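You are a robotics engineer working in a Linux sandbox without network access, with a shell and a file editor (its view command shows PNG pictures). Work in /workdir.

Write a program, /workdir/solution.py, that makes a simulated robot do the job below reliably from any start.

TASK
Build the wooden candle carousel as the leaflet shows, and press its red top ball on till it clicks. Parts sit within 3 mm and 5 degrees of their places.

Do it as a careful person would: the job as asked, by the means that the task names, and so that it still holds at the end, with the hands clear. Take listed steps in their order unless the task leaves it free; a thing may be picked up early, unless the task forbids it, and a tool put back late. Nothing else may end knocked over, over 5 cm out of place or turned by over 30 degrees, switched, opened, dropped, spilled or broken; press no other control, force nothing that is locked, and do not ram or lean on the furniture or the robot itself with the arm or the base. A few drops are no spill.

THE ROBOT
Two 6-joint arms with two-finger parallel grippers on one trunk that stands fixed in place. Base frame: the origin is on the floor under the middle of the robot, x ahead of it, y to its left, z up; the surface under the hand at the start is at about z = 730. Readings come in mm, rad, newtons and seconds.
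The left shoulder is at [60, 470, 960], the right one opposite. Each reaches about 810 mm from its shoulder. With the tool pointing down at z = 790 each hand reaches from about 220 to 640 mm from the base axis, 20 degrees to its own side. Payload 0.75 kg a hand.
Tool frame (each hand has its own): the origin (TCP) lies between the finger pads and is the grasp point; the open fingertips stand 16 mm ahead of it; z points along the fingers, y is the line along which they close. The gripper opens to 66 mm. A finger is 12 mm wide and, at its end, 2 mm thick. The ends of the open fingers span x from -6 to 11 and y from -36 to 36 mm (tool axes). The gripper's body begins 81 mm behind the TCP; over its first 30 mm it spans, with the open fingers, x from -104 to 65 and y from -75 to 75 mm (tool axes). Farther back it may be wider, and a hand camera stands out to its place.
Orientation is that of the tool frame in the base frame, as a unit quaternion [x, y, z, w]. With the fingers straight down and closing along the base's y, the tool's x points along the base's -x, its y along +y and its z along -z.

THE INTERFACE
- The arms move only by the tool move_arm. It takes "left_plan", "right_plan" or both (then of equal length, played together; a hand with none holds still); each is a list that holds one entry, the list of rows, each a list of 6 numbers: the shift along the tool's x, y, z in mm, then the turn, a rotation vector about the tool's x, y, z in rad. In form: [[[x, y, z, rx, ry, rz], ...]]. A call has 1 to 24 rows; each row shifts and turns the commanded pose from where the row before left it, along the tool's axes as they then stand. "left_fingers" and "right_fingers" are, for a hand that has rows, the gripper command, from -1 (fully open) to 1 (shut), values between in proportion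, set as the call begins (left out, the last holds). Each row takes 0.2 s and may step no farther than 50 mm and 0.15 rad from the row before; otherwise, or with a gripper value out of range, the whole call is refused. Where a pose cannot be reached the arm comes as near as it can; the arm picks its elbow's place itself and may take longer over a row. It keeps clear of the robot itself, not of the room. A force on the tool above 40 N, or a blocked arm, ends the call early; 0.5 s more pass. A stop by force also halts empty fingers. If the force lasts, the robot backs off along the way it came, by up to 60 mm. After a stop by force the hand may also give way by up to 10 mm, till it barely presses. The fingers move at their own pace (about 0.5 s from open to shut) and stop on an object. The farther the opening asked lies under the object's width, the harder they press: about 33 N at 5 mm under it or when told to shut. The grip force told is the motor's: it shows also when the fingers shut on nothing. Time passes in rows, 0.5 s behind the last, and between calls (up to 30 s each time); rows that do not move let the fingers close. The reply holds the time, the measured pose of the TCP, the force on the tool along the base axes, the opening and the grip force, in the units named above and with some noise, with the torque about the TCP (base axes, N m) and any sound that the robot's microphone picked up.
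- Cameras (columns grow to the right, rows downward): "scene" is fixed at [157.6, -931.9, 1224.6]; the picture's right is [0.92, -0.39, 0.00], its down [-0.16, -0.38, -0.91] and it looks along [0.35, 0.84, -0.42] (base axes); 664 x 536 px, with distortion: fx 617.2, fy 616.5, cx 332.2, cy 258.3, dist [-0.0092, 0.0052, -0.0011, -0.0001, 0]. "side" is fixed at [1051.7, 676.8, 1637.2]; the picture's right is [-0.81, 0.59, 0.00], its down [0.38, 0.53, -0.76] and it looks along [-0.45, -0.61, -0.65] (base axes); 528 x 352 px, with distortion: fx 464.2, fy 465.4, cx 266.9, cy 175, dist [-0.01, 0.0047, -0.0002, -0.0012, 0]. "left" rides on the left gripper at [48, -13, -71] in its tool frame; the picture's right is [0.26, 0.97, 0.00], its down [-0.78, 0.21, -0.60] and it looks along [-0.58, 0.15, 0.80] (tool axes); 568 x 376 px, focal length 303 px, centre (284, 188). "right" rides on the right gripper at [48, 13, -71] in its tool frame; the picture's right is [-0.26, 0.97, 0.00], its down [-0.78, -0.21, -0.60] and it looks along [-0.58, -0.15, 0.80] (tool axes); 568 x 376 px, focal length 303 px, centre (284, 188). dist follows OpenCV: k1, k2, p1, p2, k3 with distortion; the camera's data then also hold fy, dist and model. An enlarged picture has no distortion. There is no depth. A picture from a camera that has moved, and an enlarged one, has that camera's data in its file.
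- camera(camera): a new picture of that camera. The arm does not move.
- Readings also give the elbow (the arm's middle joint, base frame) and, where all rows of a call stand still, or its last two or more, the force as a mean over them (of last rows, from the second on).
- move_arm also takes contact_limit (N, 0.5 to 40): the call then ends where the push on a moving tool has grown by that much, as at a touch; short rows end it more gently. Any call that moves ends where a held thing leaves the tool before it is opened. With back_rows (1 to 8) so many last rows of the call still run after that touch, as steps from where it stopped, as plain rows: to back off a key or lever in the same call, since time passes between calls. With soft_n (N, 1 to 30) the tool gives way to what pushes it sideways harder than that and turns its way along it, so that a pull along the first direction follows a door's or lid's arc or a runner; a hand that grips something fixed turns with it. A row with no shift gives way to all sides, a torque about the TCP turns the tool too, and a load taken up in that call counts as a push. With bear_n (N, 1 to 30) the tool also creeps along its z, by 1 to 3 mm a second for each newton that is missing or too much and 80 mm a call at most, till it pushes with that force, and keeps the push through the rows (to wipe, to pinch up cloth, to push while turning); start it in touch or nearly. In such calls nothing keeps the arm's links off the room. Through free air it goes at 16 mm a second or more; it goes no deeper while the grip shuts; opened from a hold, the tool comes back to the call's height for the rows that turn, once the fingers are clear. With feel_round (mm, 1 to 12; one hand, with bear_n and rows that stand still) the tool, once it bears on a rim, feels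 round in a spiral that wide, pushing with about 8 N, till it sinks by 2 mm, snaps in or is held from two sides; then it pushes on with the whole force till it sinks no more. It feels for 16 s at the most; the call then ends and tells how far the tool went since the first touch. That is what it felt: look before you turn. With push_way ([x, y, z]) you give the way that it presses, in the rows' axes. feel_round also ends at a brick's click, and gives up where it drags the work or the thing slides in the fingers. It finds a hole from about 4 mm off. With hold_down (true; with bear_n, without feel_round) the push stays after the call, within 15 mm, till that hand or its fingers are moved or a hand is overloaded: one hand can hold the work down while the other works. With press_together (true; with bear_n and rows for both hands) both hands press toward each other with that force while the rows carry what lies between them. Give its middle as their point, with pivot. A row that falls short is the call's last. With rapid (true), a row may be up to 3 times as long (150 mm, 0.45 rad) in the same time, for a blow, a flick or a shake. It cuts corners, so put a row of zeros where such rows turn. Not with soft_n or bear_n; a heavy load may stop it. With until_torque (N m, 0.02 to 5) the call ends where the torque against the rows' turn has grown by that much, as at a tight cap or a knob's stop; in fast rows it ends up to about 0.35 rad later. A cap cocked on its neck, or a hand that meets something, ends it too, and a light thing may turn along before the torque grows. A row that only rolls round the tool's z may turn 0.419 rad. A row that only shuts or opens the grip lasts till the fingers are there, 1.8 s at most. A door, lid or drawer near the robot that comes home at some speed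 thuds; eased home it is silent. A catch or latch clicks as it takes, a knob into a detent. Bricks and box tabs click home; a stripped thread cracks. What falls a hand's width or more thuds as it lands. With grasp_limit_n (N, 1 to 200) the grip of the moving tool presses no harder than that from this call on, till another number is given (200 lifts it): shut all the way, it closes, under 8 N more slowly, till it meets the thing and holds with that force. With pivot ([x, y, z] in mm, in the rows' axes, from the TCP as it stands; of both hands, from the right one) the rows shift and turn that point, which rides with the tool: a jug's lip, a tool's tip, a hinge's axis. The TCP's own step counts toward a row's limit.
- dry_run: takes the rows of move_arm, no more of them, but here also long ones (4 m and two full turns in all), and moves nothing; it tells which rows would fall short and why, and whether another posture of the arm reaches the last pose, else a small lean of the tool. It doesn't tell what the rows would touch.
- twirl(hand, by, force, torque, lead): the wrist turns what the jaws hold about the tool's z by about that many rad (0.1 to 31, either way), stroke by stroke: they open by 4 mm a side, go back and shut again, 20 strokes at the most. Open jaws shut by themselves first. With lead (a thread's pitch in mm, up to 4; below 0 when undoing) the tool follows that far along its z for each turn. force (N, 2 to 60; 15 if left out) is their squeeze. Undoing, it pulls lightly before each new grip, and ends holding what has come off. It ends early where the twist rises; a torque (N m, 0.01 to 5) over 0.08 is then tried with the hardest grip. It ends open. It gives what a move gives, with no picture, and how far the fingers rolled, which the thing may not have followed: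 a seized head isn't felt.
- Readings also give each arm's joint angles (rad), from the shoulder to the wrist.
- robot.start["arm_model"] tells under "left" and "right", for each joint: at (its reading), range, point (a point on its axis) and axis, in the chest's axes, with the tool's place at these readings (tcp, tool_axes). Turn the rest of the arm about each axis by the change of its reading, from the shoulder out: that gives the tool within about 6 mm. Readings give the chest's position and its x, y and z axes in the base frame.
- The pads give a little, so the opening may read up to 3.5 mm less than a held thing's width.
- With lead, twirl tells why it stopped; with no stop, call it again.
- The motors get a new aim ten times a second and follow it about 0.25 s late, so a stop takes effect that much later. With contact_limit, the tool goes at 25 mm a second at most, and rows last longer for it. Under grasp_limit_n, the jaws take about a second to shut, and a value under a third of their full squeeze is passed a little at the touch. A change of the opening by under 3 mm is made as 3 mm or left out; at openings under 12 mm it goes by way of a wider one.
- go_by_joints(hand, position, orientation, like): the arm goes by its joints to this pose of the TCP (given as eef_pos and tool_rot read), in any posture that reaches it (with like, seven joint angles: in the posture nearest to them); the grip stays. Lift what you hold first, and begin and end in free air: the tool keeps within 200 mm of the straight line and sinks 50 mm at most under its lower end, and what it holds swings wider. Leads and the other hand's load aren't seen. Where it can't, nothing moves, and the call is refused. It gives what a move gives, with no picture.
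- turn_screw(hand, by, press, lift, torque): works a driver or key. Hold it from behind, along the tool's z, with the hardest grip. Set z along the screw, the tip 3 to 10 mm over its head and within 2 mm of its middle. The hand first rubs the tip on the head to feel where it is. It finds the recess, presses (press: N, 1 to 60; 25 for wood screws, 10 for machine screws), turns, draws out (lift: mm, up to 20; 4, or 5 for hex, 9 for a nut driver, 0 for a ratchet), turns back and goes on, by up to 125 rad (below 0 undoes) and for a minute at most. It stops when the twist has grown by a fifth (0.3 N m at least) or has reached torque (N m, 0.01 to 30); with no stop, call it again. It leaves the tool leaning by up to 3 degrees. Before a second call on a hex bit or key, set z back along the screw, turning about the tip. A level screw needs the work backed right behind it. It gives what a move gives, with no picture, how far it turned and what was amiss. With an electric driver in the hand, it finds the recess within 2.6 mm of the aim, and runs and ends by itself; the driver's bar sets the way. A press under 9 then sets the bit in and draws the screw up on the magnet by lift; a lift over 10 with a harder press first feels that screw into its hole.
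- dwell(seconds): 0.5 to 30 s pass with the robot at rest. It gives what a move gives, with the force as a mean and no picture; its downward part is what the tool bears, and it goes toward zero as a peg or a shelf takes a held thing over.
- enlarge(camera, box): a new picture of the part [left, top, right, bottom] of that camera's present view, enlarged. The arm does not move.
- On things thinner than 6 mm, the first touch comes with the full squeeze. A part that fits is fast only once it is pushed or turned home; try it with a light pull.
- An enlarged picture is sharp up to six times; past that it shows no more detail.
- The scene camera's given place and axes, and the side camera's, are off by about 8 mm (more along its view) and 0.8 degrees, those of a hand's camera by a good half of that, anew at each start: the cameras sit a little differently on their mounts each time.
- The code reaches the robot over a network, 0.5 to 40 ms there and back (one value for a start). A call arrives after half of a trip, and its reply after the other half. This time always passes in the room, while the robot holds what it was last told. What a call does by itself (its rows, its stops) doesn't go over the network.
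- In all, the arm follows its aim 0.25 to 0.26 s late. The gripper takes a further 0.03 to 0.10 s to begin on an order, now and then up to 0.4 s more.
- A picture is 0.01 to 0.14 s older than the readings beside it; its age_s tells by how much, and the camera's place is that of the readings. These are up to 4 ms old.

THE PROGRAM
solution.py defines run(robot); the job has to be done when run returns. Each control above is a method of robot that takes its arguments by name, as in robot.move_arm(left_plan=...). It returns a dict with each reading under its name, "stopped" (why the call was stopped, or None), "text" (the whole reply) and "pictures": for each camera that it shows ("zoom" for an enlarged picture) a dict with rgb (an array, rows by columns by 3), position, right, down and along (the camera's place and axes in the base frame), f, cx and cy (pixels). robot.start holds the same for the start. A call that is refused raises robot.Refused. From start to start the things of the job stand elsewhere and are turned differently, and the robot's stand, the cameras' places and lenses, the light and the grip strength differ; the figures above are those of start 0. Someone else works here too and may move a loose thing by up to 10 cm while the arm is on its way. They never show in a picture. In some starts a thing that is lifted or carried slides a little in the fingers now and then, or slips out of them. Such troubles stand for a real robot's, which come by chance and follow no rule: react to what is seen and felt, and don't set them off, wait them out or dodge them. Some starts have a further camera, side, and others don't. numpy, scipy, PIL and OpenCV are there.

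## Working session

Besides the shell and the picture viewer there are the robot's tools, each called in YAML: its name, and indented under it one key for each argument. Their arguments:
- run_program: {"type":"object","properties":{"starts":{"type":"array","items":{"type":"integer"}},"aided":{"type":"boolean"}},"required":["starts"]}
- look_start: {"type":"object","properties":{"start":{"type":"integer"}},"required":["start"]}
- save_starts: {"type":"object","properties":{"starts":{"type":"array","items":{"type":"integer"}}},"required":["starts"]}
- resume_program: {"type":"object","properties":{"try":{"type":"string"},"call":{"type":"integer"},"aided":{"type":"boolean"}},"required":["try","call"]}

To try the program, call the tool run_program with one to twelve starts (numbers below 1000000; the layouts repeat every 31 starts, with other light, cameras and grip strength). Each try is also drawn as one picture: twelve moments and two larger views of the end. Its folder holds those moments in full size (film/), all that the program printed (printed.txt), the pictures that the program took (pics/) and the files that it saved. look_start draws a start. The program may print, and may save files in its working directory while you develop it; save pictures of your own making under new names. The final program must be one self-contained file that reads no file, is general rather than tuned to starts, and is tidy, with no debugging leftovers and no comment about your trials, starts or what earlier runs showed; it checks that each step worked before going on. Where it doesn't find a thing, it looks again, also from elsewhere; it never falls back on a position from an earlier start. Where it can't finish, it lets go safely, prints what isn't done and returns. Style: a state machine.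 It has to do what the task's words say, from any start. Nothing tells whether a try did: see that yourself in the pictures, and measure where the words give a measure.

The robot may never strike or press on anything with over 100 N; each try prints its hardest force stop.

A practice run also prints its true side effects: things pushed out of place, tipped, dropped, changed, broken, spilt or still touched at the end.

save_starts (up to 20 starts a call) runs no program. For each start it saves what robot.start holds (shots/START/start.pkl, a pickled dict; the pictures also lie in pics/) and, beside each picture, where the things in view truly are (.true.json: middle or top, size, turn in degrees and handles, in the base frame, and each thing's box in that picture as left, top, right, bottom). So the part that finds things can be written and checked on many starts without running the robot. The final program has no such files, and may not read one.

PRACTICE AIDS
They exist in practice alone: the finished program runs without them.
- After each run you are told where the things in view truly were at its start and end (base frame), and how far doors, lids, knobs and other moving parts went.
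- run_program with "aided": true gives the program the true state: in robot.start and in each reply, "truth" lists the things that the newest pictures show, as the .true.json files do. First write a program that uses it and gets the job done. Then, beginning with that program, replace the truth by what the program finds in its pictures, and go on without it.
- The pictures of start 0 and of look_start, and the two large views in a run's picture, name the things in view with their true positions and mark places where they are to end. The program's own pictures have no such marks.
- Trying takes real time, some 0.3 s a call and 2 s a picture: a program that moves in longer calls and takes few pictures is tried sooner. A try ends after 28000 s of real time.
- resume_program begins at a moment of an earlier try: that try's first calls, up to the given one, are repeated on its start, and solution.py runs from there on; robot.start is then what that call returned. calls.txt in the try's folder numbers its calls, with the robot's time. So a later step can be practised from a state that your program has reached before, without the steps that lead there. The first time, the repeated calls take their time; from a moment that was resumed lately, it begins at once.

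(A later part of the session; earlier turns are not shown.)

```bash
cd /workdir; cat dev/i_plan.py dev/z_dev.py; cat build.sh lg sm
```

```text
# ---------------------------------------------------------------- what goes where, and how it is held

class Place:
    """Where a part belongs: its pose on the thing that bears it, and the heights over it at which it threads in."""

    def __init__(self, kind, host, T, *gates):
        self.kind, self.host, self.T, self.gates, self.depth = kind, host, T, gates, gates[0]


PLACES = ([Place("turntable", "base", stood(0, 0, 17.8, 60 * DEG), 10.2)]
          + [Place("tree", "turntable", pose(polar(PEG_RING, a, 17.8)), 7.2) for a in THIRDS]
          + [Place("post", "base", pose(polar(SOCKET_RING, a, 18.45)), 9.6) for a in THIRDS]
          + [Place("frame", "base", stood(0, 0, 152.9), 45.4, 18.7, 9.6)]
          + [Place("candle", "base", pose(polar(CUP_RING, a + np.pi, 17)), 12) for a in THIRDS]
          + [Place("hub", "turntable", stood(0, 0, 153.8, -30 * DEG), 26.7)]
          + [Place("vane", "hub", spin(a) @ stood(SLOT_RING, 0, 18), 11) for a in SIXTHS]
          + [Place("ball", "turntable", stood(0, 0, 171.8), 8.7)])
HOVER, STAND_OFF, LIFT = 16.0, 42.0, 30.0      # over a place, short of a grasp, and out of a holder
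PLAY = 12.0                                    # how much wider than a part the fingers open
HANDOVER_COST, TURNING_COST = 5.0, 2.0
ROTORS = {"turntable": 120 * DEG, "hub": 60 * DEG}      # what spins, and the turn that repeats it
ORIENTATIONS = Rotation.random(500, random_state=0).as_matrix()


class Grasps:
    """The ways to hold a kind of part: poses of the tool in its frame, apart from the turns that repeat its shape."""

    def __init__(self, kind, spots, tilts, reaches):
        """Each spot is (x, z, width, cost); the tips go past it by one of the reaches."""
        shape, repeats = SHAPES[kind], LOOKS[kind][2] or 24
        self.turns = spin(np.arange(repeats) * 2 * np.pi / repeats)
        round_spot = spots[0][0] == 0
        k, tilt, reach, offset, flip = grid(range(len(spots)), np.multiply(tilts, DEG), reaches,
                                            np.arange(0, 360 / repeats, 15 if round_spot else 360) * DEG, [0] if round_spot else [0, np.pi])
        x, z, self.width, cost = np.array(spots, float)[k].T
        self.pad = np.column_stack([PAD_X + 0 * x, 0 * x, TIP - reach])
        self.T = spin(offset) @ pose(np.c_[x, 0 * x, z], axis_turn(1, np.pi + tilt)) @ spin(flip) @ pose(-self.pad)
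        self.cost = cost + 0.25 * tilt ** 2 + 0.2 * (max(reaches) - reach)
        skin = cKDTree(shape.skin)
        for i, T in enumerate(self.T):
            for back, extra in ((0, 3), (10, PLAY), (20, PLAY), (35, PLAY)):
                points = apply(T, hand_points(self.width[i] + extra) - back * Z)
                if (skin.query(points)[0] - HAND_SPHERES[:, 3]).min() < 0.3:
                    self.cost[i] = np.inf
        keep = np.isfinite(self.cost)
        self.T, self.width, self.pad, self.cost = self.T[keep], self.width[keep], self.pad[keep], self.cost[keep]


TILTS = np.arange(-105, 106, 15)
GRASPS = {
    "turntable": Grasps("turntable", [(0, 135, 10, 0), (0, 90, 10, 0.2)], TILTS, [8]),
    "tree": Grasps("tree", [(0, 23.5, 20.2, 0), (0, 34.5, 16.4, 1.0)], TILTS, [6]),
    "post": Grasps("post", [(0, 126, 14.1, 0), (0, 72, 14.3, 0.3)], TILTS, [8, 4]),
    "frame": Grasps("frame", [(27, 5, 15.8, 0), (37, 5, 15.8, 0.4)], TILTS, [5]),
    "candle": Grasps("candle", [(0, 50, 13.9, 0), (0, 32, 13.9, 0.5)], TILTS, [8, 4]),
    "hub": Grasps("hub", [(0, 10, 54, 0)], np.arange(-180, 180, 15), [6, 3]),
    "vane": Grasps("vane", [(21, 5, 12.2, 0), (4, 5, 12.2, 0.7)], np.arange(-180, 180, 15), [5, 2]),
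    "ball": Grasps("ball", [(0, 21.4, 21.8, 0), (0, 6, 14.1, 2)], np.arange(-135, 136, 15), [6, 3]),
}


def crowding(gap):
    """The cost of working with so little room (mm)."""
    with np.errstate(divide="ignore"):
        return np.where(gap > 1.2, 4 / gap + 8 / gap ** 2, np.inf)


def work_cost(space, tools, widths, rise):
    """The cost of working at each pose of the tool, from which it also backs off and rises."""
    arm, shape = space.arm, tools.shape[:-2]
    tools, widths = tools.reshape(-1, 4, 4), np.broadcast_to(widths, shape).ravel()
    ways = [tools @ pose(-back * Z) for back in (0, 15, STAND_OFF)] + [shifted(tools, share * rise * Z) for share in (0.4, 1)]
    q = arm.solve(np.array(ways))
    cost = arm.strain(q).max(0)
    cost[~(abs(q - q[0]).max((0, 2)) < 0.8)] = np.inf
    gap = np.full(len(cost), np.inf)
    for width in np.unique(widths):
        for postures, slack in zip(q, (0, 0.5, 3, 0, 1)):
            some = np.isfinite(cost) & (widths == width) & (gap > 1.2)
            if some.any():
                gap[some] = np.minimum(gap[some], space.clearance(postures[some], min(width + PLAY, OPEN)) - slack)
    return (cost + crowding(gap)).reshape(shape)


def best_stroke(room, rotor, angle):
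    """How to turn a rotor by as much of an angle as one stroke can: the angle, and the hold on it or on a vane."""
    handles = [rotor] + (room.built("vane") if rotor.name == "hub" else [])
    best = (np.inf, 0, None)
    for arm in room.arms:
        fixed = Space(room, arm, [rotor, *room.riders(rotor)], False)
        for part in handles:
            grasps = GRASPS[part.name]
            tools = part.T @ grasps.turns @ grasps.T[:, None]
            costs = work_cost(Space(room, arm, [part], False), tools, grasps.width[:, None], 0) + grasps.cost[:, None]
            i, k = np.unravel_index(np.argsort(costs, None)[:min(150, np.isfinite(costs).sum())], costs.shape)
            cost, before = costs[i, k], arm.solve(tools[i, k])
            for share in (0.25, 0.5, 0.75, 1) if len(i) else ():
                turned = nudged(tools[i, k], np.r_[0, 0, 0, rotor.up * angle * share], rotor.p)
                q = arm.solve(turned)
                cost = np.where(abs(q - before).max(1) < 0.9, np.maximum(cost, work_cost(fixed, turned, grasps.width[i], 0)), np.inf)
                before, n = q, np.argmin(cost)
                best = min(best, (cost[n] + 8 * (1 - share), angle * share, Hold(arm, part, i[n], k[n])), key=first)
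    return best[1:]


class Hold:
    """One hand's grasp on a part."""

    def __init__(self, arm, part, i, k):
        grasps = GRASPS[part.name]
        self.arm, self.part, self.index = arm, part, i
        self.T, self.width, self.pad = grasps.turns[k] @ grasps.T[i], grasps.width[i], grasps.pad[i]

    @property
    def tool(self):
        return self.part.T @ self.T


class Planner:
    """Chooses hands, grasps and places for one kind of part, as the room stands."""

    def __init__(self, room, kind, may_turn=False):
        self.room, self.kind, self.grasps = room, kind, GRASPS[kind]
        self.places = [place for place in PLACES if place.kind == kind and all(part.place is not place for part in room.parts)]
        self.spaces = {arm: Space(room, arm, [a.held for a in room.arms], False) for arm in room.arms}
        self.offers = {}
        host, angles = room.built(self.places[0].host)[0], [0.0]
        if may_turn and kind in ("tree", "vane"):
            angles += list(np.array([-1, 1, -0.5, 0.5]) * ROTORS[host.name])
        costs = {arm: [] for arm in room.arms}
        for angle in angles:
            room.spin(host, angle)
            for arm in room.arms:
                extra = TURNING_COST * (angle != 0) + TURNING_COST * (0 < abs(angle) < 0.9 * max(angles))
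                costs[arm].append(self.seat_costs(arm, self.grasps.T, self.grasps.width).min((1, 2)) + extra)
            room.spin(host, -angle)
        # For each hand and grasp: the cost of building the part in, and the rotor's turn that this needs.
        self.final = {arm: np.min(costs[arm], 0) + self.grasps.cost for arm in room.arms}
        self.angle = {arm: np.take(angles, np.argmin(costs[arm], 0)) for arm in room.arms}

    def seat_costs(self, arm, grasps, widths):
        """For each grasp, place and turn, the cost of building the part in."""
        seats = np.array([self.room.seat(place) for place in self.places])
        space = Space(self.room, arm, [a.held for a in self.room.arms], False)
        tools = seats[:, None] @ self.grasps.turns @ grasps[:, None, None]
        return work_cost(space, tools, widths[:, None, None], self.places[0].depth + HOVER)

    def best_seat(self, arm):
        """For the part in this hand: the cost, the place, and the part's turn in it."""
        costs = self.seat_costs(arm, inv(arm.grip)[None], np.array([arm.hold.width]))[0]
        j, k = np.unravel_index(np.argmin(costs), costs.shape)
        return costs[j, k], self.places[j], self.grasps.turns[k]

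    def best_pick(self, parts, spurned=()):
        """The cheapest way to get one of the parts to a place: its cost, the first hold, and the rotor's turn."""
        best, starts = (np.inf, None, 0), {}
        for part in parts:
            tools = part.T @ self.grasps.turns @ self.grasps.T[:, None]
            for arm in self.room.arms:
                costs = work_cost(Space(self.room, arm, [part], False), tools, self.grasps.width[:, None], LIFT)
                for tool in spurned:
                    costs += 5 * (abs(tools - tool) * [1, 1, 1, 0.01] < 0.4).all((-1, -2))
                for i, k in enumerate(costs.argmin(1)):
                    hold = Hold(arm, part, i, k)
                    best = min(best, (costs[i, k] + self.final[arm][i], hold, self.angle[arm][i]), key=first)
                    starts[arm, i] = min(starts.get((arm, i), (np.inf,)), (costs[i, k] + self.grasps.cost[i], hold), key=first)
        cost, hold, _, onward = self.best_handover([start for start in starts.values() if start[0] < np.inf], best[0])
        return best if hold is None else (cost, hold, self.angle[onward.arm][onward.index])

    def best_handover(self, starts, limit):
        """The cheapest way under a limit from one of the holds, each with its cost, by way of the other hand.

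        Returns the cost, the first hold, the posture in which it offers the part, and the second hold."""
        best, tries = (limit, None, None, None), 0
        pairs = [(cost + HANDOVER_COST + final, hold, j) for cost, hold in starts
                 for j, final in enumerate(self.final[self.room.other(hold.arm)]) if final < np.inf]
        for cost, hold, j in sorted(pairs, key=first):
            if cost + 2.5 > best[0] or tries > (10 if best[1] else 80):
                break
            poses = inv(hold.T) @ self.grasps.turns @ self.grasps.T[j]
            gaps = self.hand_gaps(hold.width + 6, poses, min(self.grasps.width[j] + PLAY, OPEN))
            ks = [k for k in np.argsort(-gaps)[:8] if gaps[k] > 1.2]
            if ks and cost + 1 + crowding(gaps.max()) < best[0]:
                tries += 1
                extra, q, n = self.meeting(hold, poses[ks], crowding(gaps[ks]))
                best = min(best, (cost + extra, hold, q, Hold(self.room.other(hold.arm), hold.part, j, ks[n])), key=first)
        return best

    @staticmethod
    def hand_gaps(width, poses, other_width):
        """The least gap between a hand and another at each pose in its frame, also as either one backs off."""
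        gaps, own = np.full(len(poses), np.inf), hand_points(width)
        for own_back, back in ((0, 0), (0, 15), (0, STAND_OFF), (15, 0), (STAND_OFF, 0)):
            for k in np.flatnonzero(gaps > 1.2):
                apart = cdist(apply(poses[k], hand_points(other_width) - back * Z), own - own_back * Z)
                gaps[k] = min(gaps[k], (apart - HAND_SPHERES[:, 3] - HAND_SPHERES[:, 3:4]).min() - (own_back + back) / 12)
        return gaps

    def meeting(self, hold, takes, extra):
        """The cost of the best posture in which to offer a part, that posture, and which of the taker's poses suits it."""
        giver, taker = hold.arm, self.room.other(hold.arm)
        if giver not in self.offers:
            spots = self.room.base.p + np.column_stack(grid([-140, -70], [-130, 0, 130], [110, 180, 290]))
            offers = (pose(spots[:, None], ORIENTATIONS) @ pose(-TIP * Z)).reshape(-1, 4, 4)
            cost = work_cost(self.spaces[giver], offers, 20, 0) + (offers[:, 2, 3] - TABLE) / 250
            self.offers[giver] = offers[cost < 3.5], cost[cost < 3.5]
        offers, cost = self.offers[giver]
        tools = offers[:, None] @ takes
        cost = cost[:, None] + extra
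        guess = cost + taker.strain(taker.solve(tools))
        m, n = np.unravel_index(np.argsort(guess, None)[:min(80, np.isfinite(guess).sum())], guess.shape)
        if not len(m):
            return np.inf, None, 0
        q, limbs = giver.solve(offers[m]), slice(len(HAND_SPHERES) - 14, None)
        apart = np.linalg.norm(giver.points(q, 30)[:, limbs, None] - taker.points(taker.solve(tools[m, n]), 30)[:, None, limbs], axis=-1)
        gap = np.minimum((apart - RADII[limbs, None] - RADII[limbs]).min((1, 2)),
                         self.spaces[giver].clearance(q, 30, apply(inv(hold.T), hold.part.shape.skin[::6])))
        total = cost[m, n] + work_cost(self.spaces[taker], tools[m, n], 20, 0) + crowding((gap - 8) / 2)
        k = np.argmin(total)
        return total[k], q[k], n[k]


# ---- dev only
import pickle as _pk, os as _os, time as _tm, json as _js, sys as _sys, re as _re
np.set_printoptions(suppress=True, linewidth=220, precision=2)
DEV = dict(calls=0, out=None, t0=_tm.time(), sim=0.0, looks=0, cfg={})


def note(*a):
    if DEV['out']:
        print('[%d %.0fs %.0fr]' % (DEV['calls'], DEV['sim'], _tm.time() - DEV['t0']), *[np.round(np.array(x, float), 2).tolist() if isinstance(x, (float, np.floating, tuple)) else x for x in a], file=DEV['out'], flush=True)


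def miss(A, B, about):
    return (step_between(B, A, about) * [1, 1, 1, 1 / DEG, 1 / DEG, 1 / DEG]).round(1).tolist()


def tilt_of(hold):
    T = hold.T
    return int(round(np.arctan2(np.hypot(T[0, 2], T[1, 2]), -T[2, 2]) / DEG)) * (1 if T[2, 0] > 0 else -1)


def said(arm, reply):
    extra = [l for l in reply['text'].split('\n') if l and not _re.match(r'(time_s|left_|right_|chest|truth|\w+ joints allow)', l)]
    if extra: note('said', arm.hand, extra)


def logged(arm, path, driven, free):
    if DEV['out']:
        with open('moves.txt', 'a') as f:
            print(HANDS.index(arm.hand), int(free), int(arm.hold is not None), *path[0], *path[-1], *arm.command, *arm.q, *(arm.way * driven), *(path[-1] - path[-2]), file=f)


def sketch(look):
    ims = []
    for v in look.views:
        im = np.clip(v.rgb, 0, 255).astype(np.uint8)[..., ::-1].copy()
        for c in contours([v], look.others + [look.part], look.bodies, 300):
            c.scan(4); ok = ((abs(c.offset) < 1.6) & (c.merit > 0.25)).any(1)
            for u, o in zip(c.origin, ok):
                col = ((0, 255, 0) if o else (0, 0, 255)) if c.body is look.part else ((255, 255, 0) if o else (255, 0, 255))
                cv2.circle(im, tuple((u * 16).astype(int)), 16, col, -1, cv2.LINE_AA, 4)
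        cv2.putText(im, v.camera.name, (3, 14), 0, 0.5, (0, 255, 255), 1)
        ims.append(cv2.resize(im, (568, 376), interpolation=cv2.INTER_AREA))
    while len(ims) % 3: ims.append(ims[0] * 0)
    return np.vstack([np.hstack(ims[k:k + 3]) for k in range(0, len(ims), 3)])


def looked(look, share, length):
    per = ['%s%.2f/%d' % (v.camera.name[:2], *agreement([v], [look.part], look.bodies)) for v in look.views]
    note('look', look.part.name, '%.2f' % share, ' '.join(per), 'others %.2f' % agreement(look.wide, look.others, look.bodies)[0], 'sd', np.sqrt(np.diag(look.part.spread))[:3].round(2).tolist())
    if DEV['out']:
        cv2.imwrite('look%04d.jpg' % DEV['calls'], sketch(look), [cv2.IMWRITE_JPEG_QUALITY, 85])


class _Counting:
    def __init__(self, robot): self._r = robot
    def __getattr__(self, name):
        f = getattr(self._r, name)
        if name in ('start', 'Refused'): return f
        def call(**kw):
            DEV['calls'] += 1
            r = f(**kw)
            DEV['sim'] = r.get('time_s', DEV['sim'])
            return r
        return call


def _ids():
    table = {'place%d' % k: p for k, p in enumerate(PLACES)}
    table.update({'shape' + k: s for k, s in SHAPES.items()})
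    table.update({'class' + k: c for k, c in globals().items() if isinstance(c, type) and c.__module__ == Job.__module__})
    return table


def dump_job(job, path):
    back = {id(v): k for k, v in _ids().items()}
    class P(_pk.Pickler):
        def persistent_id(self, o):
            if o is job.room.robot: return 'robot'
            if o is job.room.lenses: return 'lenses'
            return back.get(id(o))
    with open(path, 'wb') as f: P(f, 1).dump(job)


def load_job(path, robot):
    table = _ids(); table['robot'] = robot
    table['lenses'] = _pk.load(open(_os.path.dirname(path) + '/lenses.pkl', 'rb'))
    class U(_pk.Unpickler):
        def persistent_load(self, k): return table[k]
    return U(open(path, 'rb')).load()


def checkpoint(job):
    note('=====', job.state)
    dump_job(job, 'ck%04d_%s.pkl' % (DEV['calls'], job.state))
    cfg = DEV['cfg']
    built = sum(bool(p.place) for p in job.room.parts)
    DEV['states'] = DEV.get('states', 0) + 1
    if built >= cfg.get('until', 99) or DEV['states'] > cfg.get('states', 9999) or _os.path.exists('/workdir/STOP'):
        raise _Stop()


class _Stop(Exception):
    pass


def run(robot):
    DEV['out'] = open('log.txt', 'w')
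    cfg = DEV['cfg'] = _js.load(open('/workdir/cfg.json'))
    robot = _Counting(robot)
    if cfg.get('resume'):
        job = load_job('/workdir/' + cfg['resume'], robot)
        DEV['calls'] = int(_re.search(r'ck(\d+)', cfg['resume']).group(1))
        if cfg.get('state'): job.state = cfg['state']
    else:
        job = Job(robot)
    _pk.dump(job.room.lenses, open('lenses.pkl', 'wb'))
    try:
        if cfg.get('script'): exec(open('/workdir/' + cfg['script']).read(), dict(globals(), job=job, room=job.room, robot=robot))
        else: job.run()
    except _Stop: pass
    except Exception:
        import traceback; traceback.print_exc(file=DEV['out']); DEV['out'].flush(); print('crashed')
    for b in job.room.bodies() if job.room.base else []:
        if b.place or b is job.room.base: note('end', b.name, apply(inv(job.room.base.T), b.p).round(1).tolist() if b.place else b.p.round(1).tolist(), 'tilt %.1f' % (angle_between(b.up, Z) / DEG), 'head %.1f' % (heading(inv(job.room.base.T) @ b.T) / DEG))
#!/bin/sh
# ./build.sh '{"until":3}'  -> dev build with that cfg;  ./build.sh final -> clean build
cd /workdir/dev
if [ "$1" = final ]; then cat [a-k]_*.py | grep -v '#dev$' > ../solution.py
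else cat [a-k]_*.py z_dev.py > ../solution.py; echo "${1:-{\}}" > ../cfg.json; fi
#!/bin/bash
# lg run [from_call] [lines]: compact log
awk -v f="${2:-0}" '{c=substr($1,2)+0; if (c>=f || $1 !~ /^\[/) print}' /workdir/runs/$1/log.txt | sed -E 's/^\[([0-9]+) [0-9]+s [0-9]+r\]/\1/; s/, / /g' | cut -c1-${W:-170} | grep -v "${V:- look }" | head -${3:-70}
#!/usr/bin/env python3
# sm run...: one line per built part
import sys,re
for r in sys.argv[1:]:
    print(r);cur=None;t0=0
    for l in open(f'/workdir/runs/{r}/log.txt'):
        m=re.match(r'\[(\d+) (\d+)s (\d+)r\] +(.*)',l)
        if not m: print('   ',l.rstrip()[:200]);continue
        c,s,rt,x=int(m[1]),int(m[2]),int(m[3]),m[4]
        if cur is None: cur=dict(c=c,plan='',seen=0,steps=0,push=[],low=1,ev=[])
        if x.startswith('plan'): p=x.split();cur['plan']+=f'{p[1]} {p[3][0]}{p[4]}({p[2]})'+(f'@{p[5]}' if float(p[5]) else '')+' '
        elif x.startswith('seen'): cur['seen']+=1
        elif x.startswith('step'): cur['steps']+=1
        elif x.startswith('push'): cur['push'].append(x.split()[1])
        elif x.startswith('look'): cur['low']=min(cur['low'],float(x.split()[2]))
        elif x.startswith('===== hand'): cur['ev'].append('HO')
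        elif x.startswith(('SETBACK','said','EV','missing [\'')): cur['ev'].append(f'{c}:'+x[:110])
        elif x.startswith('built'):
            print(f" {cur['c']}-{c} {rt-t0}r {cur['plan']}seen{cur['seen']} st{cur['steps']} push{','.join(cur['push'])} low{cur['low']} {x[6:].replace(', ',' ')}",*cur['ev']);cur=None;t0=rt
    if cur and (cur['plan'] or cur['ev']): print(f" {cur['c']}-{c} {rt-t0}r {cur['plan']}seen{cur['seen']} st{cur['steps']}",*cur['ev'])
    print(f' total {s}s {rt}r')
```

```bash
cd /workdir; cat dev/d_vision.py dev/h_search.py
```

```text
# ---------------------------------------------------------------- vision

RING = np.array([polar(1.02, a) for a in np.arange(14) * np.pi / 7])


class Body:
    """Something with a pose in the room: a part, a piece of furniture or a camera."""

    def __init__(self, name, shape, T):
        self.name, self.shape, self.T = name, shape, np.array(T)
        self.spread = None                             # covariance of the pose after the latest fit
        self.place = None                              # where a part is built in

    @property
    def p(self):
        return self.T[:3, 3]

    @property
    def up(self):
        return self.T[:3, 2]

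    @property
    def middle(self):
        return self.p if self.shape is None else apply(self.T, self.shape.middle)


class Prior:
    """How far a body, and what rides on it, may lie from where it is now: spreads in mm and rad, about a point."""

    def __init__(self, body, shift, tilt, about=None, axes=np.eye(3), riders=()):
        self.body, self.T, self.group = body, body.T.copy(), [body, *riders]
        self.about = np.array(body.middle if about is None else about)
        self.root = np.kron(np.eye(2), axes) * np.r_[shift * np.ones(3), tilt * np.ones(3)]

    def put(self, T):
        change = T @ inv(self.body.T)
        for body in self.group:
            body.T = tidy(change @ body.T)


def rises(v, low, high):
    return np.clip((v - low) / (high - low), 0, 1)


def suits(rgb, paint):
    """How well each colour suits a paint, from 0 to 1."""
    r, g, b = np.moveaxis(rgb, -1, 0) + 2.0
    top, gr, bg = np.maximum(np.maximum(r, g), b), g / r, b / g
    if paint == WOOD:
        return rises(top, 45, 75) * rises(gr, 0.55, 0.66) * rises(gr, 1.1, 1.02) * np.maximum(rises(bg, 0.95, 0.87), rises(g, 225, 245))
    if paint == PALE:
        return rises(r, 150, 190) * rises(b / r, 0.47, 0.55) * rises(b / r, 0.8, 0.72)
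    if paint == BRASS:
        return rises(top, 25, 45) * rises(bg, 0.9, 0.75) * rises(gr, 0.35, 0.5)
    if paint == WHITE:
        return rises(top, 70, 110) * rises(b / r, 0.6, 0.72)
    if paint == BLACK:
        return rises(top, 105, 70) * rises(b / r, 0.5, 0.65) * rises(gr, 1.4, 1.25)
    if paint == GREEN:
        return rises(gr, 1.1, 1.35) * rises(bg, 0.95, 0.82)
    if paint == RED:
        glare = rises(gr, 0.74, 0.66) * rises(bg, 0.88, 0.95)
        return np.maximum(rises(gr, 0.58, 0.47) * rises(bg, 0.62, 0.78), glare) * rises(r, 35, 55)
    return np.ones_like(top)


class View:
    """One picture, the camera (a Body: x right, y down, z ahead) that took it, and the spheres in its way."""

    def __init__(self, picture, camera, spheres=np.zeros((0, 4))):
        self.camera, self.f = camera, picture["f"]
        self.centre = np.array([picture["cx"], picture["cy"]]) - 0.5
        self.rgb = cv2.GaussianBlur(np.asarray(picture["rgb"], np.float32), (0, 0), 0.9)
        self.size = np.array(self.rgb.shape[1::-1])
        self._edge_distance, self._paint = None, {}
        self.screen = np.full(self.rgb.shape[:2], np.inf, np.float32)
        rays = spheres[:, :3] - camera.p
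        far = np.linalg.norm(rays, axis=1)
        opening = np.arcsin(np.minimum((spheres[:, 3] + 1.2) / far, 1))
        for k in np.argsort(-far):
            if opening[k] < 1 and angle_between(rays[k], camera.up) + opening[k] < 1.5:
                rim = camera.p + apply(pose(R=swing(Z, rays[k])), RING * np.tan(opening[k]) + Z) * far[k]
                cv2.fillConvexPoly(self.screen, self.project(rim)[0].round().astype(np.int32), float(rays[k] @ camera.up))

    def project(self, points):
        local = (points - self.camera.p) @ self.camera.T[:3, :3]
        depth = np.maximum(local[..., 2], 1.0)
        return self.centre + self.f * local[..., :2] / depth[..., None], depth

    def rays(self, uv):
        uv = (np.asarray(uv, float) - self.centre) / self.f
        return np.concatenate([uv, np.ones(uv.shape[:-1] + (1,))], -1) @ self.camera.T[:3, :3].T

    def on_level(self, uv, z):
        rays = self.rays(uv)
        return self.camera.p + rays * ((z - self.camera.p[2]) / rays[..., 2:])

    def covers(self, body):
        """Whether some of the body may lie in the picture."""
        uv, depth = self.project(body.middle)
        radius = body.shape.radius
        return depth < 2 * radius or np.all(abs(uv - self.size / 2) < self.size / 2 + 1.5 * self.f * radius / depth)

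    def cell(self, uv, depth):
        """Row and column of each pixel, and whether a point at that depth can be seen there."""
        col, row = np.moveaxis(np.clip(uv + 0.5, 0, self.size - 1).astype(int), -1, 0)
        return row, col, np.all((uv > 2) & (uv < self.size - 3), -1) & (self.screen[row, col] > depth)

    def paint(self, paint):
        if paint not in self._paint:
            self._paint[paint] = suits(self.rgb, paint)
        return self._paint[paint]

    def edge_distance(self):
        """For 8 directions, each pixel's distance from the nearest edge that faces that way."""
        if self._edge_distance is None:
            image = cv2.GaussianBlur(self.rgb, (0, 0), 1.0)
            gx, gy = cv2.Sobel(image, cv2.CV_32F, 1, 0), cv2.Sobel(image, cv2.CV_32F, 0, 1)
            best = np.argmax(gx * gx + gy * gy, 2)[..., None]
            gx, gy = np.take_along_axis(gx, best, 2)[..., 0], np.take_along_axis(gy, best, 2)[..., 0]
            edges = cv2.Canny(gx.astype(np.int16), gy.astype(np.int16), 11, 22, L2gradient=True) > 0
            way = np.arctan2(gy, gx)
            self._edge_distance = np.array([
                cv2.distanceTransform((~(edges & (abs(wrap(way - k * np.pi / 8, np.pi)) < 0.33))).astype(np.uint8), cv2.DIST_L2, 3)
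                for k in range(8)])
        return self._edge_distance


class Contour:
    """The edges of a body that a view should show, sampled about evenly."""

    def __init__(self, view, body, others=(), count=300):
        self.view, self.body = view, body
        eye = apply(inv(body.T), view.camera.p)
        local, tangent, length, paint, faint = body.shape.showing(eye)
        points = apply(body.T, local)
        uv, depth = view.project(points)
        run = (view.project(points + 0.01 * tangent @ body.T[:3, :3].T)[0] - uv) * 100
        length = length * np.linalg.norm(run, axis=1)
        keep = np.flatnonzero(view.cell(uv, depth)[2] & (depth > 20))
        spacing = max(4.0, length[keep].sum() / count / 1.5)
        keep = keep[np.diff(np.r_[0, np.floor(np.cumsum(length[keep]) / spacing)]) > 0]
        keep = keep[~body.shape.hides(eye, local[keep], -0.12)]
        for other in others:
            if other is not body and len(keep):
                back = inv(other.T)
                keep = keep[~other.shape.hides(apply(back, view.camera.p), apply(back, points[keep]), 0.6)]
        self.local, self.depth, self.paint, self.faint = local[keep], depth[keep], paint[keep], faint[keep]
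        self.normal = unit(run[keep]) @ [[0, 1], [-1, 0]]
        if GREEN in self.paint:                        # a tier hardly shows against the tier behind it
            beyond = view.camera.p + view.rays(uv[keep] + self.normal * view.f / self.depth[:, None]) * (self.depth[:, None] + 60)
            self.faint |= body.shape.hides(eye, apply(inv(body.T), beyond))
        self.span = np.maximum(length[keep], spacing)

    def __len__(self):
        return len(self.local)

    def scan(self, reach):
        """Looks along each normal for edges: the few best offsets from the present place, and their merits."""
        view = self.view
        self.origin = view.project(apply(self.body.T, self.local))[0]
        offsets = np.arange(-reach - 4, reach + 5)
        line = self.origin[:, None] + offsets[:, None] * self.normal[:, None]
        side = (self.normal @ [[0, 1], [-1, 0]])[:, None]
        strips = [cv2.remap(view.rgb, (line + k * side).astype(np.float32), None, cv2.INTER_LINEAR,
                            borderMode=cv2.BORDER_REPLICATE) for k in (-1.5, 0, 1.5)]
        strip = sum(strips) / 3
        across = np.linalg.norm(strip[:, 2:] - strip[:, :-2], axis=2) / 2
        lengthwise = np.linalg.norm(strips[2] - strips[0], axis=2)[:, 1:-1] / 3
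        before, here, after = across[:, 2:-4], across[:, 3:-3], across[:, 4:-2]
        row, col, seen = view.cell(line, self.depth[:, None])
        fits = np.empty(row.shape)
        for paint in np.unique(self.paint):
            fits[self.paint == paint] = suits(strip[self.paint == paint], paint)
        fits = np.maximum(fits[:, :-8], fits[:, 2:-6])
        merit = ((here > before) & (here >= after) & (here > 1.2)) * here / (here + 4.0)
        merit *= np.clip(1.6 - 2 * lengthwise[:, 3:-3] / (here + 0.5), 0, 1) * (0.1 + 0.9 * fits) * seen[:, 4:-4]
        offset = offsets[4:-4] + 0.5 * (before - after) / np.minimum(before - 2 * here + after, -1e-6)
        best = np.argsort(-merit, 1)[:, :4]
        self.merit = np.take_along_axis(merit, best, 1)
        self.offset = np.where(self.merit > 0, np.take_along_axis(offset, best, 1), 0)

    def match(self, spread):
        """For each sample its world point, the miss (px) of the likeliest edge, and that match's weight."""
        points = apply(self.body.T, self.local)
        moved = np.einsum("ij,ij->i", self.view.project(points)[0] - self.origin, self.normal)
        miss = self.offset - moved[:, None]
        weight = self.merit / (1 + (miss / spread) ** 2) ** 2
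        pick = np.arange(len(self)), np.argmax(self.merit / (1 + (miss / spread) ** 2), 1)
        return points, miss[pick], weight[pick]

    def slopes(self, points, about):
        """How each sample moves along its normal as the body is nudged about a point."""
        R, view = self.view.camera.T[:3, :3], self.view
        local = (points - view.camera.p) @ R
        lean = -np.einsum("ij,ij->i", self.normal, local[:, :2]) / local[:, 2]
        g = (np.c_[self.normal, lean] * (view.f / local[:, 2:])) @ R.T
        return np.c_[g, np.cross(points - about, g)]

    def agreement(self, within=1.6):
        """Length (px) of the clear edges that are found where they should be, and of all of them."""
        self.scan(4)
        found = ((abs(self.offset) < within) & (self.merit > 0.25)).any(1)
        span = self.span * np.where(self.faint, 0.3, 1)
        return np.array([span[found].sum(), span.sum()])

    def rate(self, poses, spread):
        """How well the picture suits the body at each of many poses near its present one, from 0 to 1."""
        view = self.view
        uv = view.project(apply(poses, self.local))[0]
        way = np.round(np.arctan2(self.normal[:, 1], self.normal[:, 0]) * 8 / np.pi).astype(int) % 8
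        row, col, seen = view.cell(uv, self.depth)
        near = 1 / (1 + (view.edge_distance()[way, row, col] / spread) ** 2)
        row, col, _ = view.cell(uv - 3 * self.normal, 0)
        for paint in np.unique(self.paint):
            own = self.paint == paint
            near[:, own] *= 0.2 + 0.8 * view.paint(paint)[row[:, own], col[:, own]]
        score = np.where(seen, near, 0.2)
        weight = np.where(self.faint, 0.4, 1)
        return score @ weight / weight.sum()


def contours(views, bodies, others, count=300):
    found = [Contour(view, body, others, count) for view in views for body in bodies if view.covers(body)]
    return [c for c in found if len(c) >= 6]


def refine(views, bodies, priors, others=(), reaches=(10, 5, 3)):
    """Moves the bodies and cameras that have priors until the edges of `bodies` match the pictures."""
    slot = {body: slice(6 * k, 6 * k + 6) for k, prior in enumerate(priors) for body in prior.group}
    info = np.eye(6 * len(priors))
    for reach in reaches:
        seen = contours(views, bodies, others)
        for contour in seen:
            contour.scan(reach)
        for spread in np.geomspace(reach * 0.7, max(reach * 0.25, 0.7), 4):
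            info, pull = np.zeros_like(info), np.zeros(len(info))
            for prior in priors:
                k, stiff = slot[prior.body], np.linalg.inv(prior.root @ prior.root.T)
                info[k, k] += stiff
                pull[k] -= stiff @ step_between(prior.T, prior.body.T, prior.about)
            pivots = {body: apply(p.body.T @ inv(p.T), p.about) for p in priors for body in p.group}
            for contour in seen:
                points, miss, weight = contour.match(spread)
                weight = weight * np.where(contour.faint, 0.4, 1) / (4.0 * (1 + spread / 2))
                J = np.zeros((len(miss), len(info)))
                for body, sign in ((contour.body, 1), (contour.view.camera, -1)):
                    if body in slot:
                        J[:, slot[body]] += sign * contour.slopes(points, pivots[body])
                info += J.T @ (J * weight[:, None])
                pull += J.T @ (weight * miss)
            step = np.linalg.solve(info, pull)
            for prior in priors:
                prior.put(nudged(prior.body.T, step[slot[prior.body]], pivots[prior.body]))
    spreads = np.linalg.inv(info)
    for prior in priors:
        prior.body.spread = spreads[slot[prior.body], slot[prior.body]]


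def agreement(views, bodies, others=()):
    """The share of the bodies' edges that the pictures bear out, and their length in px."""
    found, length = sum((c.agreement() for c in contours(views, bodies, others)), np.zeros(2))
    return found / max(length, 1.0), length


def hunt(views, bodies, prior, others=(), draws=1200):
    """Moves one body or camera to the best place within its prior, by drawing ever closer guesses."""
    rng = np.random.default_rng(0)
    prior.put(prior.T)
    seen = contours(views, bodies, others, 110)
    if not seen:
        return 0.0
    sway = max(np.sqrt(np.mean(np.sum((c.slopes(apply(c.body.T, c.local), prior.about) @ prior.root) ** 2, 1))) for c in seen)
    steps, width = rng.normal(size=(draws, 6)), 1.0
    while True:
        change = nudged(np.eye(4), steps @ prior.root.T, prior.about)
        if prior.body.shape is None:
            change = inv(change)
        spread = max(sway * width / 5, 2.0)
        score = sum(len(c) * c.rate(change @ c.body.T, spread) for c in seen) / sum(map(len, seen))
        order = np.argsort(0.003 * np.sum(steps ** 2, 1) - score)
        if sway * width < 5:
            prior.put(nudged(prior.T, prior.root @ steps[order[0]], prior.about))
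            return score[order[0]]
        width *= 0.45
        kept = steps[order[:16]]
        steps = np.vstack([kept, np.repeat(kept, draws // 40, 0) + width * rng.normal(size=(16 * (draws // 40), 6))])


# ---------------------------------------------------------------- finding the parts

def stood(x, y, z, angle=0.0):
    return pose((x, y, z), axis_turn(2, angle))


# The holders on the trays, the larger of two like-coloured kinds first.
HOLDERS = {
    "turntable": ("stand tray", [stood(90, -75, 9, 60 * DEG)]),
    "post": ("stand tray", [stood(-45, y, 9.4) for y in (80, 0, -80)]),
    "frame": ("stand tray", [stood(62, 52, 16)]),
    "vane": ("rack tray", [stood(x, 104, 24.6, -90 * DEG) for x in range(-115, 116, 46)]),
    "tree": ("rack tray", [stood(45, -100, 8), stood(45, -45, 8), stood(105, -72, 8)]),
    "hub": ("rack tray", [stood(-95, -72, 8, 30 * DEG)]),
    "candle": ("stand tray", [stood(-110, y, 8) for y in (80, 0, -80)]),
    "ball": ("rack tray", [stood(-20, -72, 8)]),
}
# A part's telling paint, the spot that shows it, the turns that repeat its shape, and where down is as it may lie.
LOOKS = {
    "turntable": (WHITE, (0, 0, 16), 3, [(0, 0, -1), (0.4, 0, -1), (1, 0, 0.22)]),
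    "post": (PALE, (0, 0, 72), 0, [(1, 0, 0)]),
    "frame": (PALE, (0, 0, 6), 3, [(0, 0, -1), (0, 0, 1)]),
    "vane": (PALE, (68, 0, 5), 1, [(0, -0.2, 1), (0.15, 0.45, -0.9), (0.1, 0, -1), (0, 0.9, -0.4), (0, -1, 0.3)]),
    "tree": (GREEN, (0, 0, 28), 0, [(0, 0, -1), (1, 0, -0.6), (1, 0, 0.1)]),
    "hub": (RED, (0, 0, 11), 6, [(0, 0, -1), (0, 0, 1)]),
    "candle": (RED, (0, 0, 33), 0, [(0, 0, -1), (1, 0, 0)]),
    "ball": (RED, (0, 0, 18), 0, [(0, 0, -1), (1, 0, -0.2)]),
}
FOUND, SURE = 0.5, 0.68              # shares of a part's edges that the pictures bear out


class Search:
    """Looks in a set of views for the parts whose places are not known."""

    def __init__(self, room, views):
        self.room, self.views = room, views

    def missing(self):
        return [kind for kind, (_, holders) in HOLDERS.items()
                for _ in range(len(holders) - sum(part.name == kind for part in self.room.parts))]

    def check_holders(self):
        for kind, (tray, holders) in HOLDERS.items():
            for holder in holders:
                if kind in self.missing():
                    _, fit, part = self.try_poses(kind, [[self.room.furniture[tray].T @ holder]], 1.5, 0.02)
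                    if fit > FOUND:
                        self.room.parts.append(part)

    def run(self):
        """Adds what it finds to the room, and returns the kinds that are still missing."""
        self.check_holders()
        self.room.adjust(self.views)
        for kind in self.missing():
            found = []
            for spot in self.spots(kind):
                worth, fit, part = self.try_poses(kind, self.lying(kind, spot), [6, 6, 4], 0.14)
                found += [(worth, part)] * int(fit > FOUND)
                if fit > SURE:
                    break
            if found:
                self.room.parts.append(max(found, key=first)[1])
        return self.missing()

    def spots(self, kind):
        """The likeliest points over the table at which the views show a kind's paint and no known thing."""
        paint = LOOKS[kind][0]
        axes = np.arange(160, 860, 4.0), np.arange(-680, 560, 4.0), TABLE + np.arange(6, 60, 8.0)
        points = np.column_stack(grid(*axes))
        shown, seen = np.zeros((2, len(self.views), len(points)), np.float32)
        for k, view in enumerate(self.views):
            row, col, seen[k] = view.cell(*view.project(points))
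            shown[k] = view.paint(paint)[row, col] * seen[k]
        some = np.flatnonzero(shown.sum(0) > np.maximum(0.25 * seen.sum(0), 1.2))
        shown, seen = shown[:, some], seen[:, some] > 0
        for body in self.room.bodies():
            back = inv(body.T)
            local = apply(back, points[some])
            alike = (WOOD if paint == PALE else paint) in body.shape.edges[:, 14]
            for k, view in enumerate(self.views):
                eye, ray = apply(back, view.camera.p), local[seen[k]]
                seen[k, seen[k]] = ~body.shape.hides(eye, ray + alike * 300 * unit(ray - eye), 1.5)
        score = np.zeros(len(points))
        score[some] = ((shown * seen).sum(0) / (seen.sum(0) + 1.5)) ** 3
        score = cv2.GaussianBlur(score.reshape([len(axis) for axis in axes]), (0, 0), 2.0).ravel()
        chosen = []
        while score.max() > 0.02 and len(chosen) < 4:
            chosen.append(points[np.argmax(score)])
            score[np.linalg.norm(points - chosen[-1], axis=1) < 25] = 0
        return chosen

    def lying(self, kind, point):
        """For each way in which a part may lie, its poses with its spot at a point."""
        _, spot, repeats, downs = LOOKS[kind]
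        poses = []
        for down in downs:
            level = repeats != 1 and down[0] == 0
            headings = np.arange(0, 360 / (repeats or 360) if level else 360, 20) * DEG
            lowest = self.room.floor(point[None])[0] + ((SHAPES[kind].skin - spot) @ unit(down)).max()
            at = np.r_[point[:2], max(lowest, point[2] - 5)]
            poses.append(pose(at, axis_turn(2, headings) @ swing(unit(down), -Z)) @ pose(-np.array(spot)))
        return poses

    def try_poses(self, kind, ways, shift, tilt):
        """Fits a new part from the poses of each way of lying, and returns the best: its worth, agreement and body."""
        room, part = self.room, Body(kind, SHAPES[kind], ways[0][0])
        near = [body for body in room.bodies() if np.linalg.norm(body.middle - part.middle) < body.shape.radius + 200]
        views, fits = self.best_views(part, near), []
        for poses in ways:
            ranked = []
            for part.T in poses:
                prior = Prior(part, shift, tilt, apply(part.T, LOOKS[kind][1]))
                ranked.append((hunt(views[:4], [part], prior, near, 240), part.T))
            for _, part.T in sorted(ranked, key=first, reverse=True)[:2]:
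                fit, length = self.settle(part, views, near, np.multiply(shift, 0.5), tilt)
                fits.append(((fit - 0.35) * length, fit * min(length / 150, 1), part.T))
        worth, fit, part.T = max(fits, key=first)
        clash = any(body.shape.inside(apply(inv(body.T) @ part.T, part.shape.skin), 0.3).any(1).mean() > 0.3
                    for body in near if body in room.parts)
        return worth, fit * (not clash), part

    def best_views(self, part, near):
        """The sharpest view of a part from each camera that sees it, the best first."""
        best = {}
        for view in self.views:
            if view.covers(part):
                worth = Contour(view, part, near).span.sum()
                if worth > best.get(view.camera, (None, 30))[1]:
                    best[view.camera] = view, worth
        return [view for view, _ in sorted(best.values(), key=lambda entry: -entry[1])][:6]

    @staticmethod
    def settle(part, views, near, shift, tilt):
        """Fits a part closely, also in its other turns about its axis, and tells how well it agrees."""
        repeats = LOOKS[part.name][2]
        hunt(views, [part], Prior(part, shift, tilt * 0.7), near, 600)
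        refine(views, [part], [Prior(part, shift, tilt)], near, (5, 3))
        if repeats > 1:
            start, fits = part.T, []
            for angle in np.arange(0, 360 / repeats, 8) * DEG:
                part.T = start @ spin(angle)
                fits.append((agreement(views, [part], near)[0], angle))
            part.T = start @ spin(max(fits)[1])
            refine(views, [part], [Prior(part, 1, 0.05)], near, (5, 3))
        return agreement(views, [part], near)
```

```bash
cd /workdir; sed -i 's/pose(polar(CUP_RING, a + np.pi, 17)), 12)/pose(polar(CUP_RING, a + np.pi, 16.25)), 12.75)/' dev/i_plan.py; ./build.sh '{"until":19,"resume":"runs/021_start3/ck0813_choose.pkl"}'; ./sm 021_start3 021_start12; cat devtools.py | head -70
```

```text
021_start3
 0-122 172r turntable r-30(0.28) seen5 st15 push low0.84 [-0.0 -0.3 0.2 -0.0 0.0 -0.3] 0.93
 122-168 65r tree l30(1.04) seen4 st7 push low0.71 [-0.1 0.3 0.0 -0.2 -0.1 -0.4] 0.87
 168-208 58r tree l45(1.54) seen3 st7 push low0.66 [-0.2 0.1 0.1 -0.1 -0.0 -1.0] 0.93
 208-278 144r tree l90(10.46) seen4 st5 push low0.76 [-0.1 -0.5 0.1 -0.2 -0.1 1.3] 0.94 HO
 278-344 122r post r-15(0.3) seen5 st8 push low0.82 [0.1 -0.1 0.1 0.4 -0.2 -0.4] 0.89
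 344-407 119r post r45(0.46) seen5 st6 push low0.8 [0.0 -0.2 0.2 0.2 -0.2 -0.2] 0.92
 407-467 85r post r45(0.6) seen5 st7 push low0.8 [-0.3 -0.1 0.2 -0.1 -0.0 0.0] 0.91
 467-548 106r frame r-30(2.29) seen7 st13 push low0.88 [-0.1 0.3 0.2 -0.0 -0.1 0.0] 0.92
 548-630 112r candle r30(0.51) seen6 st22 push3 low0.81 [0.1 -0.1 -0.8 -0.0 -0.3 0.4] 0.95
 630-700 94r candle r30(0.56) seen5 st22 push3 low0.63 [-0.2 -0.8 -0.8 -0.0 0.0 0.4] 0.92
 700-749 60r candle l-45(0.99) seen4 st8 push low0.81 [0.4 0.2 -0.6 0.1 -0.3 -0.5] 0.93
 749-813 106r hub l-30(2.23) seen5 st17 push3 low0.89 [-0.0 0.1 -0.3 -0.0 -0.1 4.2] 0.95
 total 806s 1243r
021_start12
 0-121 173r turntable r-15(0.19) seen5 st16 push low0.93 [0.0 -0.3 0.2 -0.1 0.0 0.6] 0.94
 121-183 90r tree l30(1.13) seen5 st11 push low0.7 [-0.1 0.1 0.0 -0.2 -0.1 1.1] 0.83
 183-264 121r tree l-45(1.22) seen8 st25 push low0.84 [-0.2 -0.1 0.2 -0.2 0.0 1.1] 0.9
 264-339 147r tree l30(3.32)@-120.0 tree l30(1.36) seen4 st8 push low0.71 [0.2 0.2 0.0 -0.2 -0.1 2.0] 0.84
 339-406 145r post r-15(0.31) seen5 st10 push low0.83 [0.5 0.1 0.2 0.4 -0.3 -0.3] 0.83
 406-475 126r post r30(0.37) seen5 st15 push low0.82 [-0.2 -0.1 0.2 0.2 -0.1 -0.6] 0.86
 475-560 108r post r30(0.47) seen7 st20 push low0.82 [0.2 0.2 0.2 0.0 0.1 -0.4] 0.88
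 560-666 124r frame r-30(2.19) seen9 st25 push low0.87 [-0.0 0.4 0.2 -0.0 -0.1 0.4] 0.9
 666-724 79r candle r30(0.5) seen5 st14 push low0.84 [0.0 0.3 -0.6 0.1 0.0 0.0] 0.91
 724-793 100r candle r30(0.57) seen6 st18 push low0.56 [0.2 -0.2 -0.8 -0.2 0.0 0.0] 0.92
 793-933 216r candle l-45(3.08) seen15 st37 push low0.76 [-0.1 -0.4 -0.7 -0.1 -0.1 0.5] 0.93
 933-992 117r hub r-15(0.81) seen4 st15 push3 low0.63 [-0.3 -0.2 0.0 -0.1 0.0 -1.2] 0.88
 total 962s 1546r
import pickle,glob,sys,time,os
import numpy as np, cv2
np.set_printoptions(suppress=True,linewidth=200,precision=3)
def load(*names):
    g={'__name__':'sol'}
    for n in names: exec(compile(open('/workdir/dev/'+n+'.py').read(),'/workdir/dev/'+n+'.py','exec'),g)
    return g
def camT(p):
    T=np.eye(4);R=np.c_[p['right'],p['down'],p['along']];U,_,V=np.linalg.svd(R);T[:3,:3]=U@V;T[:3,3]=p['position'];return T
def draw(g,view,bodies,others=None,scale=1,text='',crop=None):
    im=np.clip(view.rgb,0,255).astype(np.uint8)[...,::-1].copy()
    im=cv2.resize(im,None,fx=scale,fy=scale,interpolation=cv2.INTER_CUBIC)
    for c in g['contours']([view],bodies,bodies if others is None else others,600):
        c.scan(4);ok=((abs(c.offset)<1.0)&(c.merit>0.25)).any(1)
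        for u,o in zip(c.origin,ok): cv2.circle(im,tuple((((u+0.5)*scale-0.5)*16).astype(int)),16,(255,255,0) if o else (255,0,255),-1,cv2.LINE_AA,4)
    cv2.putText(im,text,(3,14),0,0.5,(0,255,255),1)
    return im
def sheet(ims,out,cols=3):
    h=max(i.shape[0] for i in ims);w=max(i.shape[1] for i in ims);rows=(len(ims)+cols-1)//cols
    M=np.zeros((rows*h,cols*w,3),np.uint8)
    for k,i in enumerate(ims): M[k//cols*h:k//cols*h+i.shape[0],k%cols*w:k%cols*w+i.shape[1]]=i
    cv2.imwrite(out,M)
ALL=sorted(os.path.basename(f)[:-3] for f in glob.glob('/workdir/dev/[a-k]_*.py'))+['z_dev']
def room_from(g,start,path=None):
    """Room rebuilt from a survey pickle, with its views."""
    path=path or sorted(glob.glob(f'/workdir/runs/*_start{start}/log.pkl'))[-1]
    d=pickle.load(open(path,'rb'))
    class R: pass
    r=R();r.start=pickle.load(open(f'/workdir/shots/{start}/start.pkl','rb'))
    room=g['Room'](r);B=g['Body']
    cams=[B(n,None,T) for n,T in d['cams']];room.fixed=[c for c in cams if c.name not in g['HANDS']]
    bodies=[B(n,g['SHAPES'][n],T) for n,T in d['bodies']]
    room.base=bodies[0];room.furniture={b.name:b for b in bodies[1:4]}
    for a,(e,db,m,q) in zip(room.arms,d['arms']): a.errors,a.doubt,a.mount,a.q=e,db,m,q;a.command=q.copy()
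    views=[]
    for c,rgb,f,centre,screen in d['views']:
        v=g['View'](dict(rgb=rgb,f=f,cx=centre[0]+.5,cy=centre[1]+.5),cams[c]);v.rgb=rgb.astype(np.float32);v.screen=screen.astype(np.float32);views.append(v)
    return room,views
def job_from(g,path):
    class R: pass
    return g['load_job']('/workdir/'+path,R())
```

resume_program:
  try: "021_start3"
  call: 813

```text
start 3: the program ran to its end; ended at 939 s after 122 calls; force stops 0; side effects: cc vane is still touched; picture: runs/022_start3/film.png
truly, at the start (base frame, mm): carousel base middle [485.0, 0.0, 744.0], turned -90.0 degrees; carousel turntable middle [555.0, -327.0, 829.0], turned -90.0 degrees; little fir tree middle [510.0, 207.0, 767.0], turned -90.0 degrees; turned post middle [420.0, -172.0, 811.0], turned -90.0 degrees; small red candle middle [355.0, -172.0, 773.0], turned -90.0 degrees; little fir tree middle [304.0, 161.0, 759.0], turned -178.0 degrees; turned post middle [420.0, -252.0, 811.0], turned -90.0 degrees; small red candle middle [355.0, -252.0, 773.0], turned -90.0 degrees; little fir tree middle [641.0, 178.0, 750.0], turned 151.0 degrees; turned post middle [420.0, -332.0, 811.0], turned -90.0 degrees; small red candle middle [355.0, -332.0, 773.0], turned -90.0 degrees; three-armed top frame middle [542.0, -200.0, 751.0], turned -90.0 degrees; vane hub middle [370.0, 180.0, 747.0], turned -90.0 degrees; wooden vane middle [350.0, 310.0, 756.0], turned -90.0 degrees; wooden vane middle [396.0, 310.0, 756.0], turned -90.0 degrees; wooden vane middle [442.0, 310.0, 756.0], turned -90.0 degrees
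truly, at the end (base frame, mm): carousel base middle [484.0, 0.0, 744.0], turned -90.0 degrees; carousel turntable middle [484.0, 0.0, 838.0], turned -89.0 degrees; little fir tree middle [458.0, 0.0, 795.0], turned -120.0 degrees; turned post middle [542.0, 0.0, 820.0], turned -137.0 degrees; small red candle middle [522.0, 65.0, 781.0], turned -134.0 degrees; little fir tree middle [496.0, 23.0, 795.0], turned -10.0 degrees; turned post middle [455.0, 51.0, 820.0], turned 135.0 degrees; small red candle middle [521.0, -65.0, 781.0], turned -151.0 degrees; little fir tree middle [497.0, -22.0, 795.0], turned -2.0 degrees; turned post middle [455.0, -50.0, 820.0], turned -121.0 degrees; small red candle middle [409.0, 1.0, 781.0], turned 105.0 degrees; three-armed top frame middle [498.0, 1.0, 888.0], turned -90.0 degrees; vane hub middle [484.0, 0.0, 911.0], turned 154.0 degrees; wooden vane middle [350.0, 311.0, 756.0], turned -90.0 degrees; wooden vane middle [396.0, 311.0, 756.0], turned -90.0 degrees; wooden vane middle [442.0, 311.0, 756.0], turned -90.0 degrees
```

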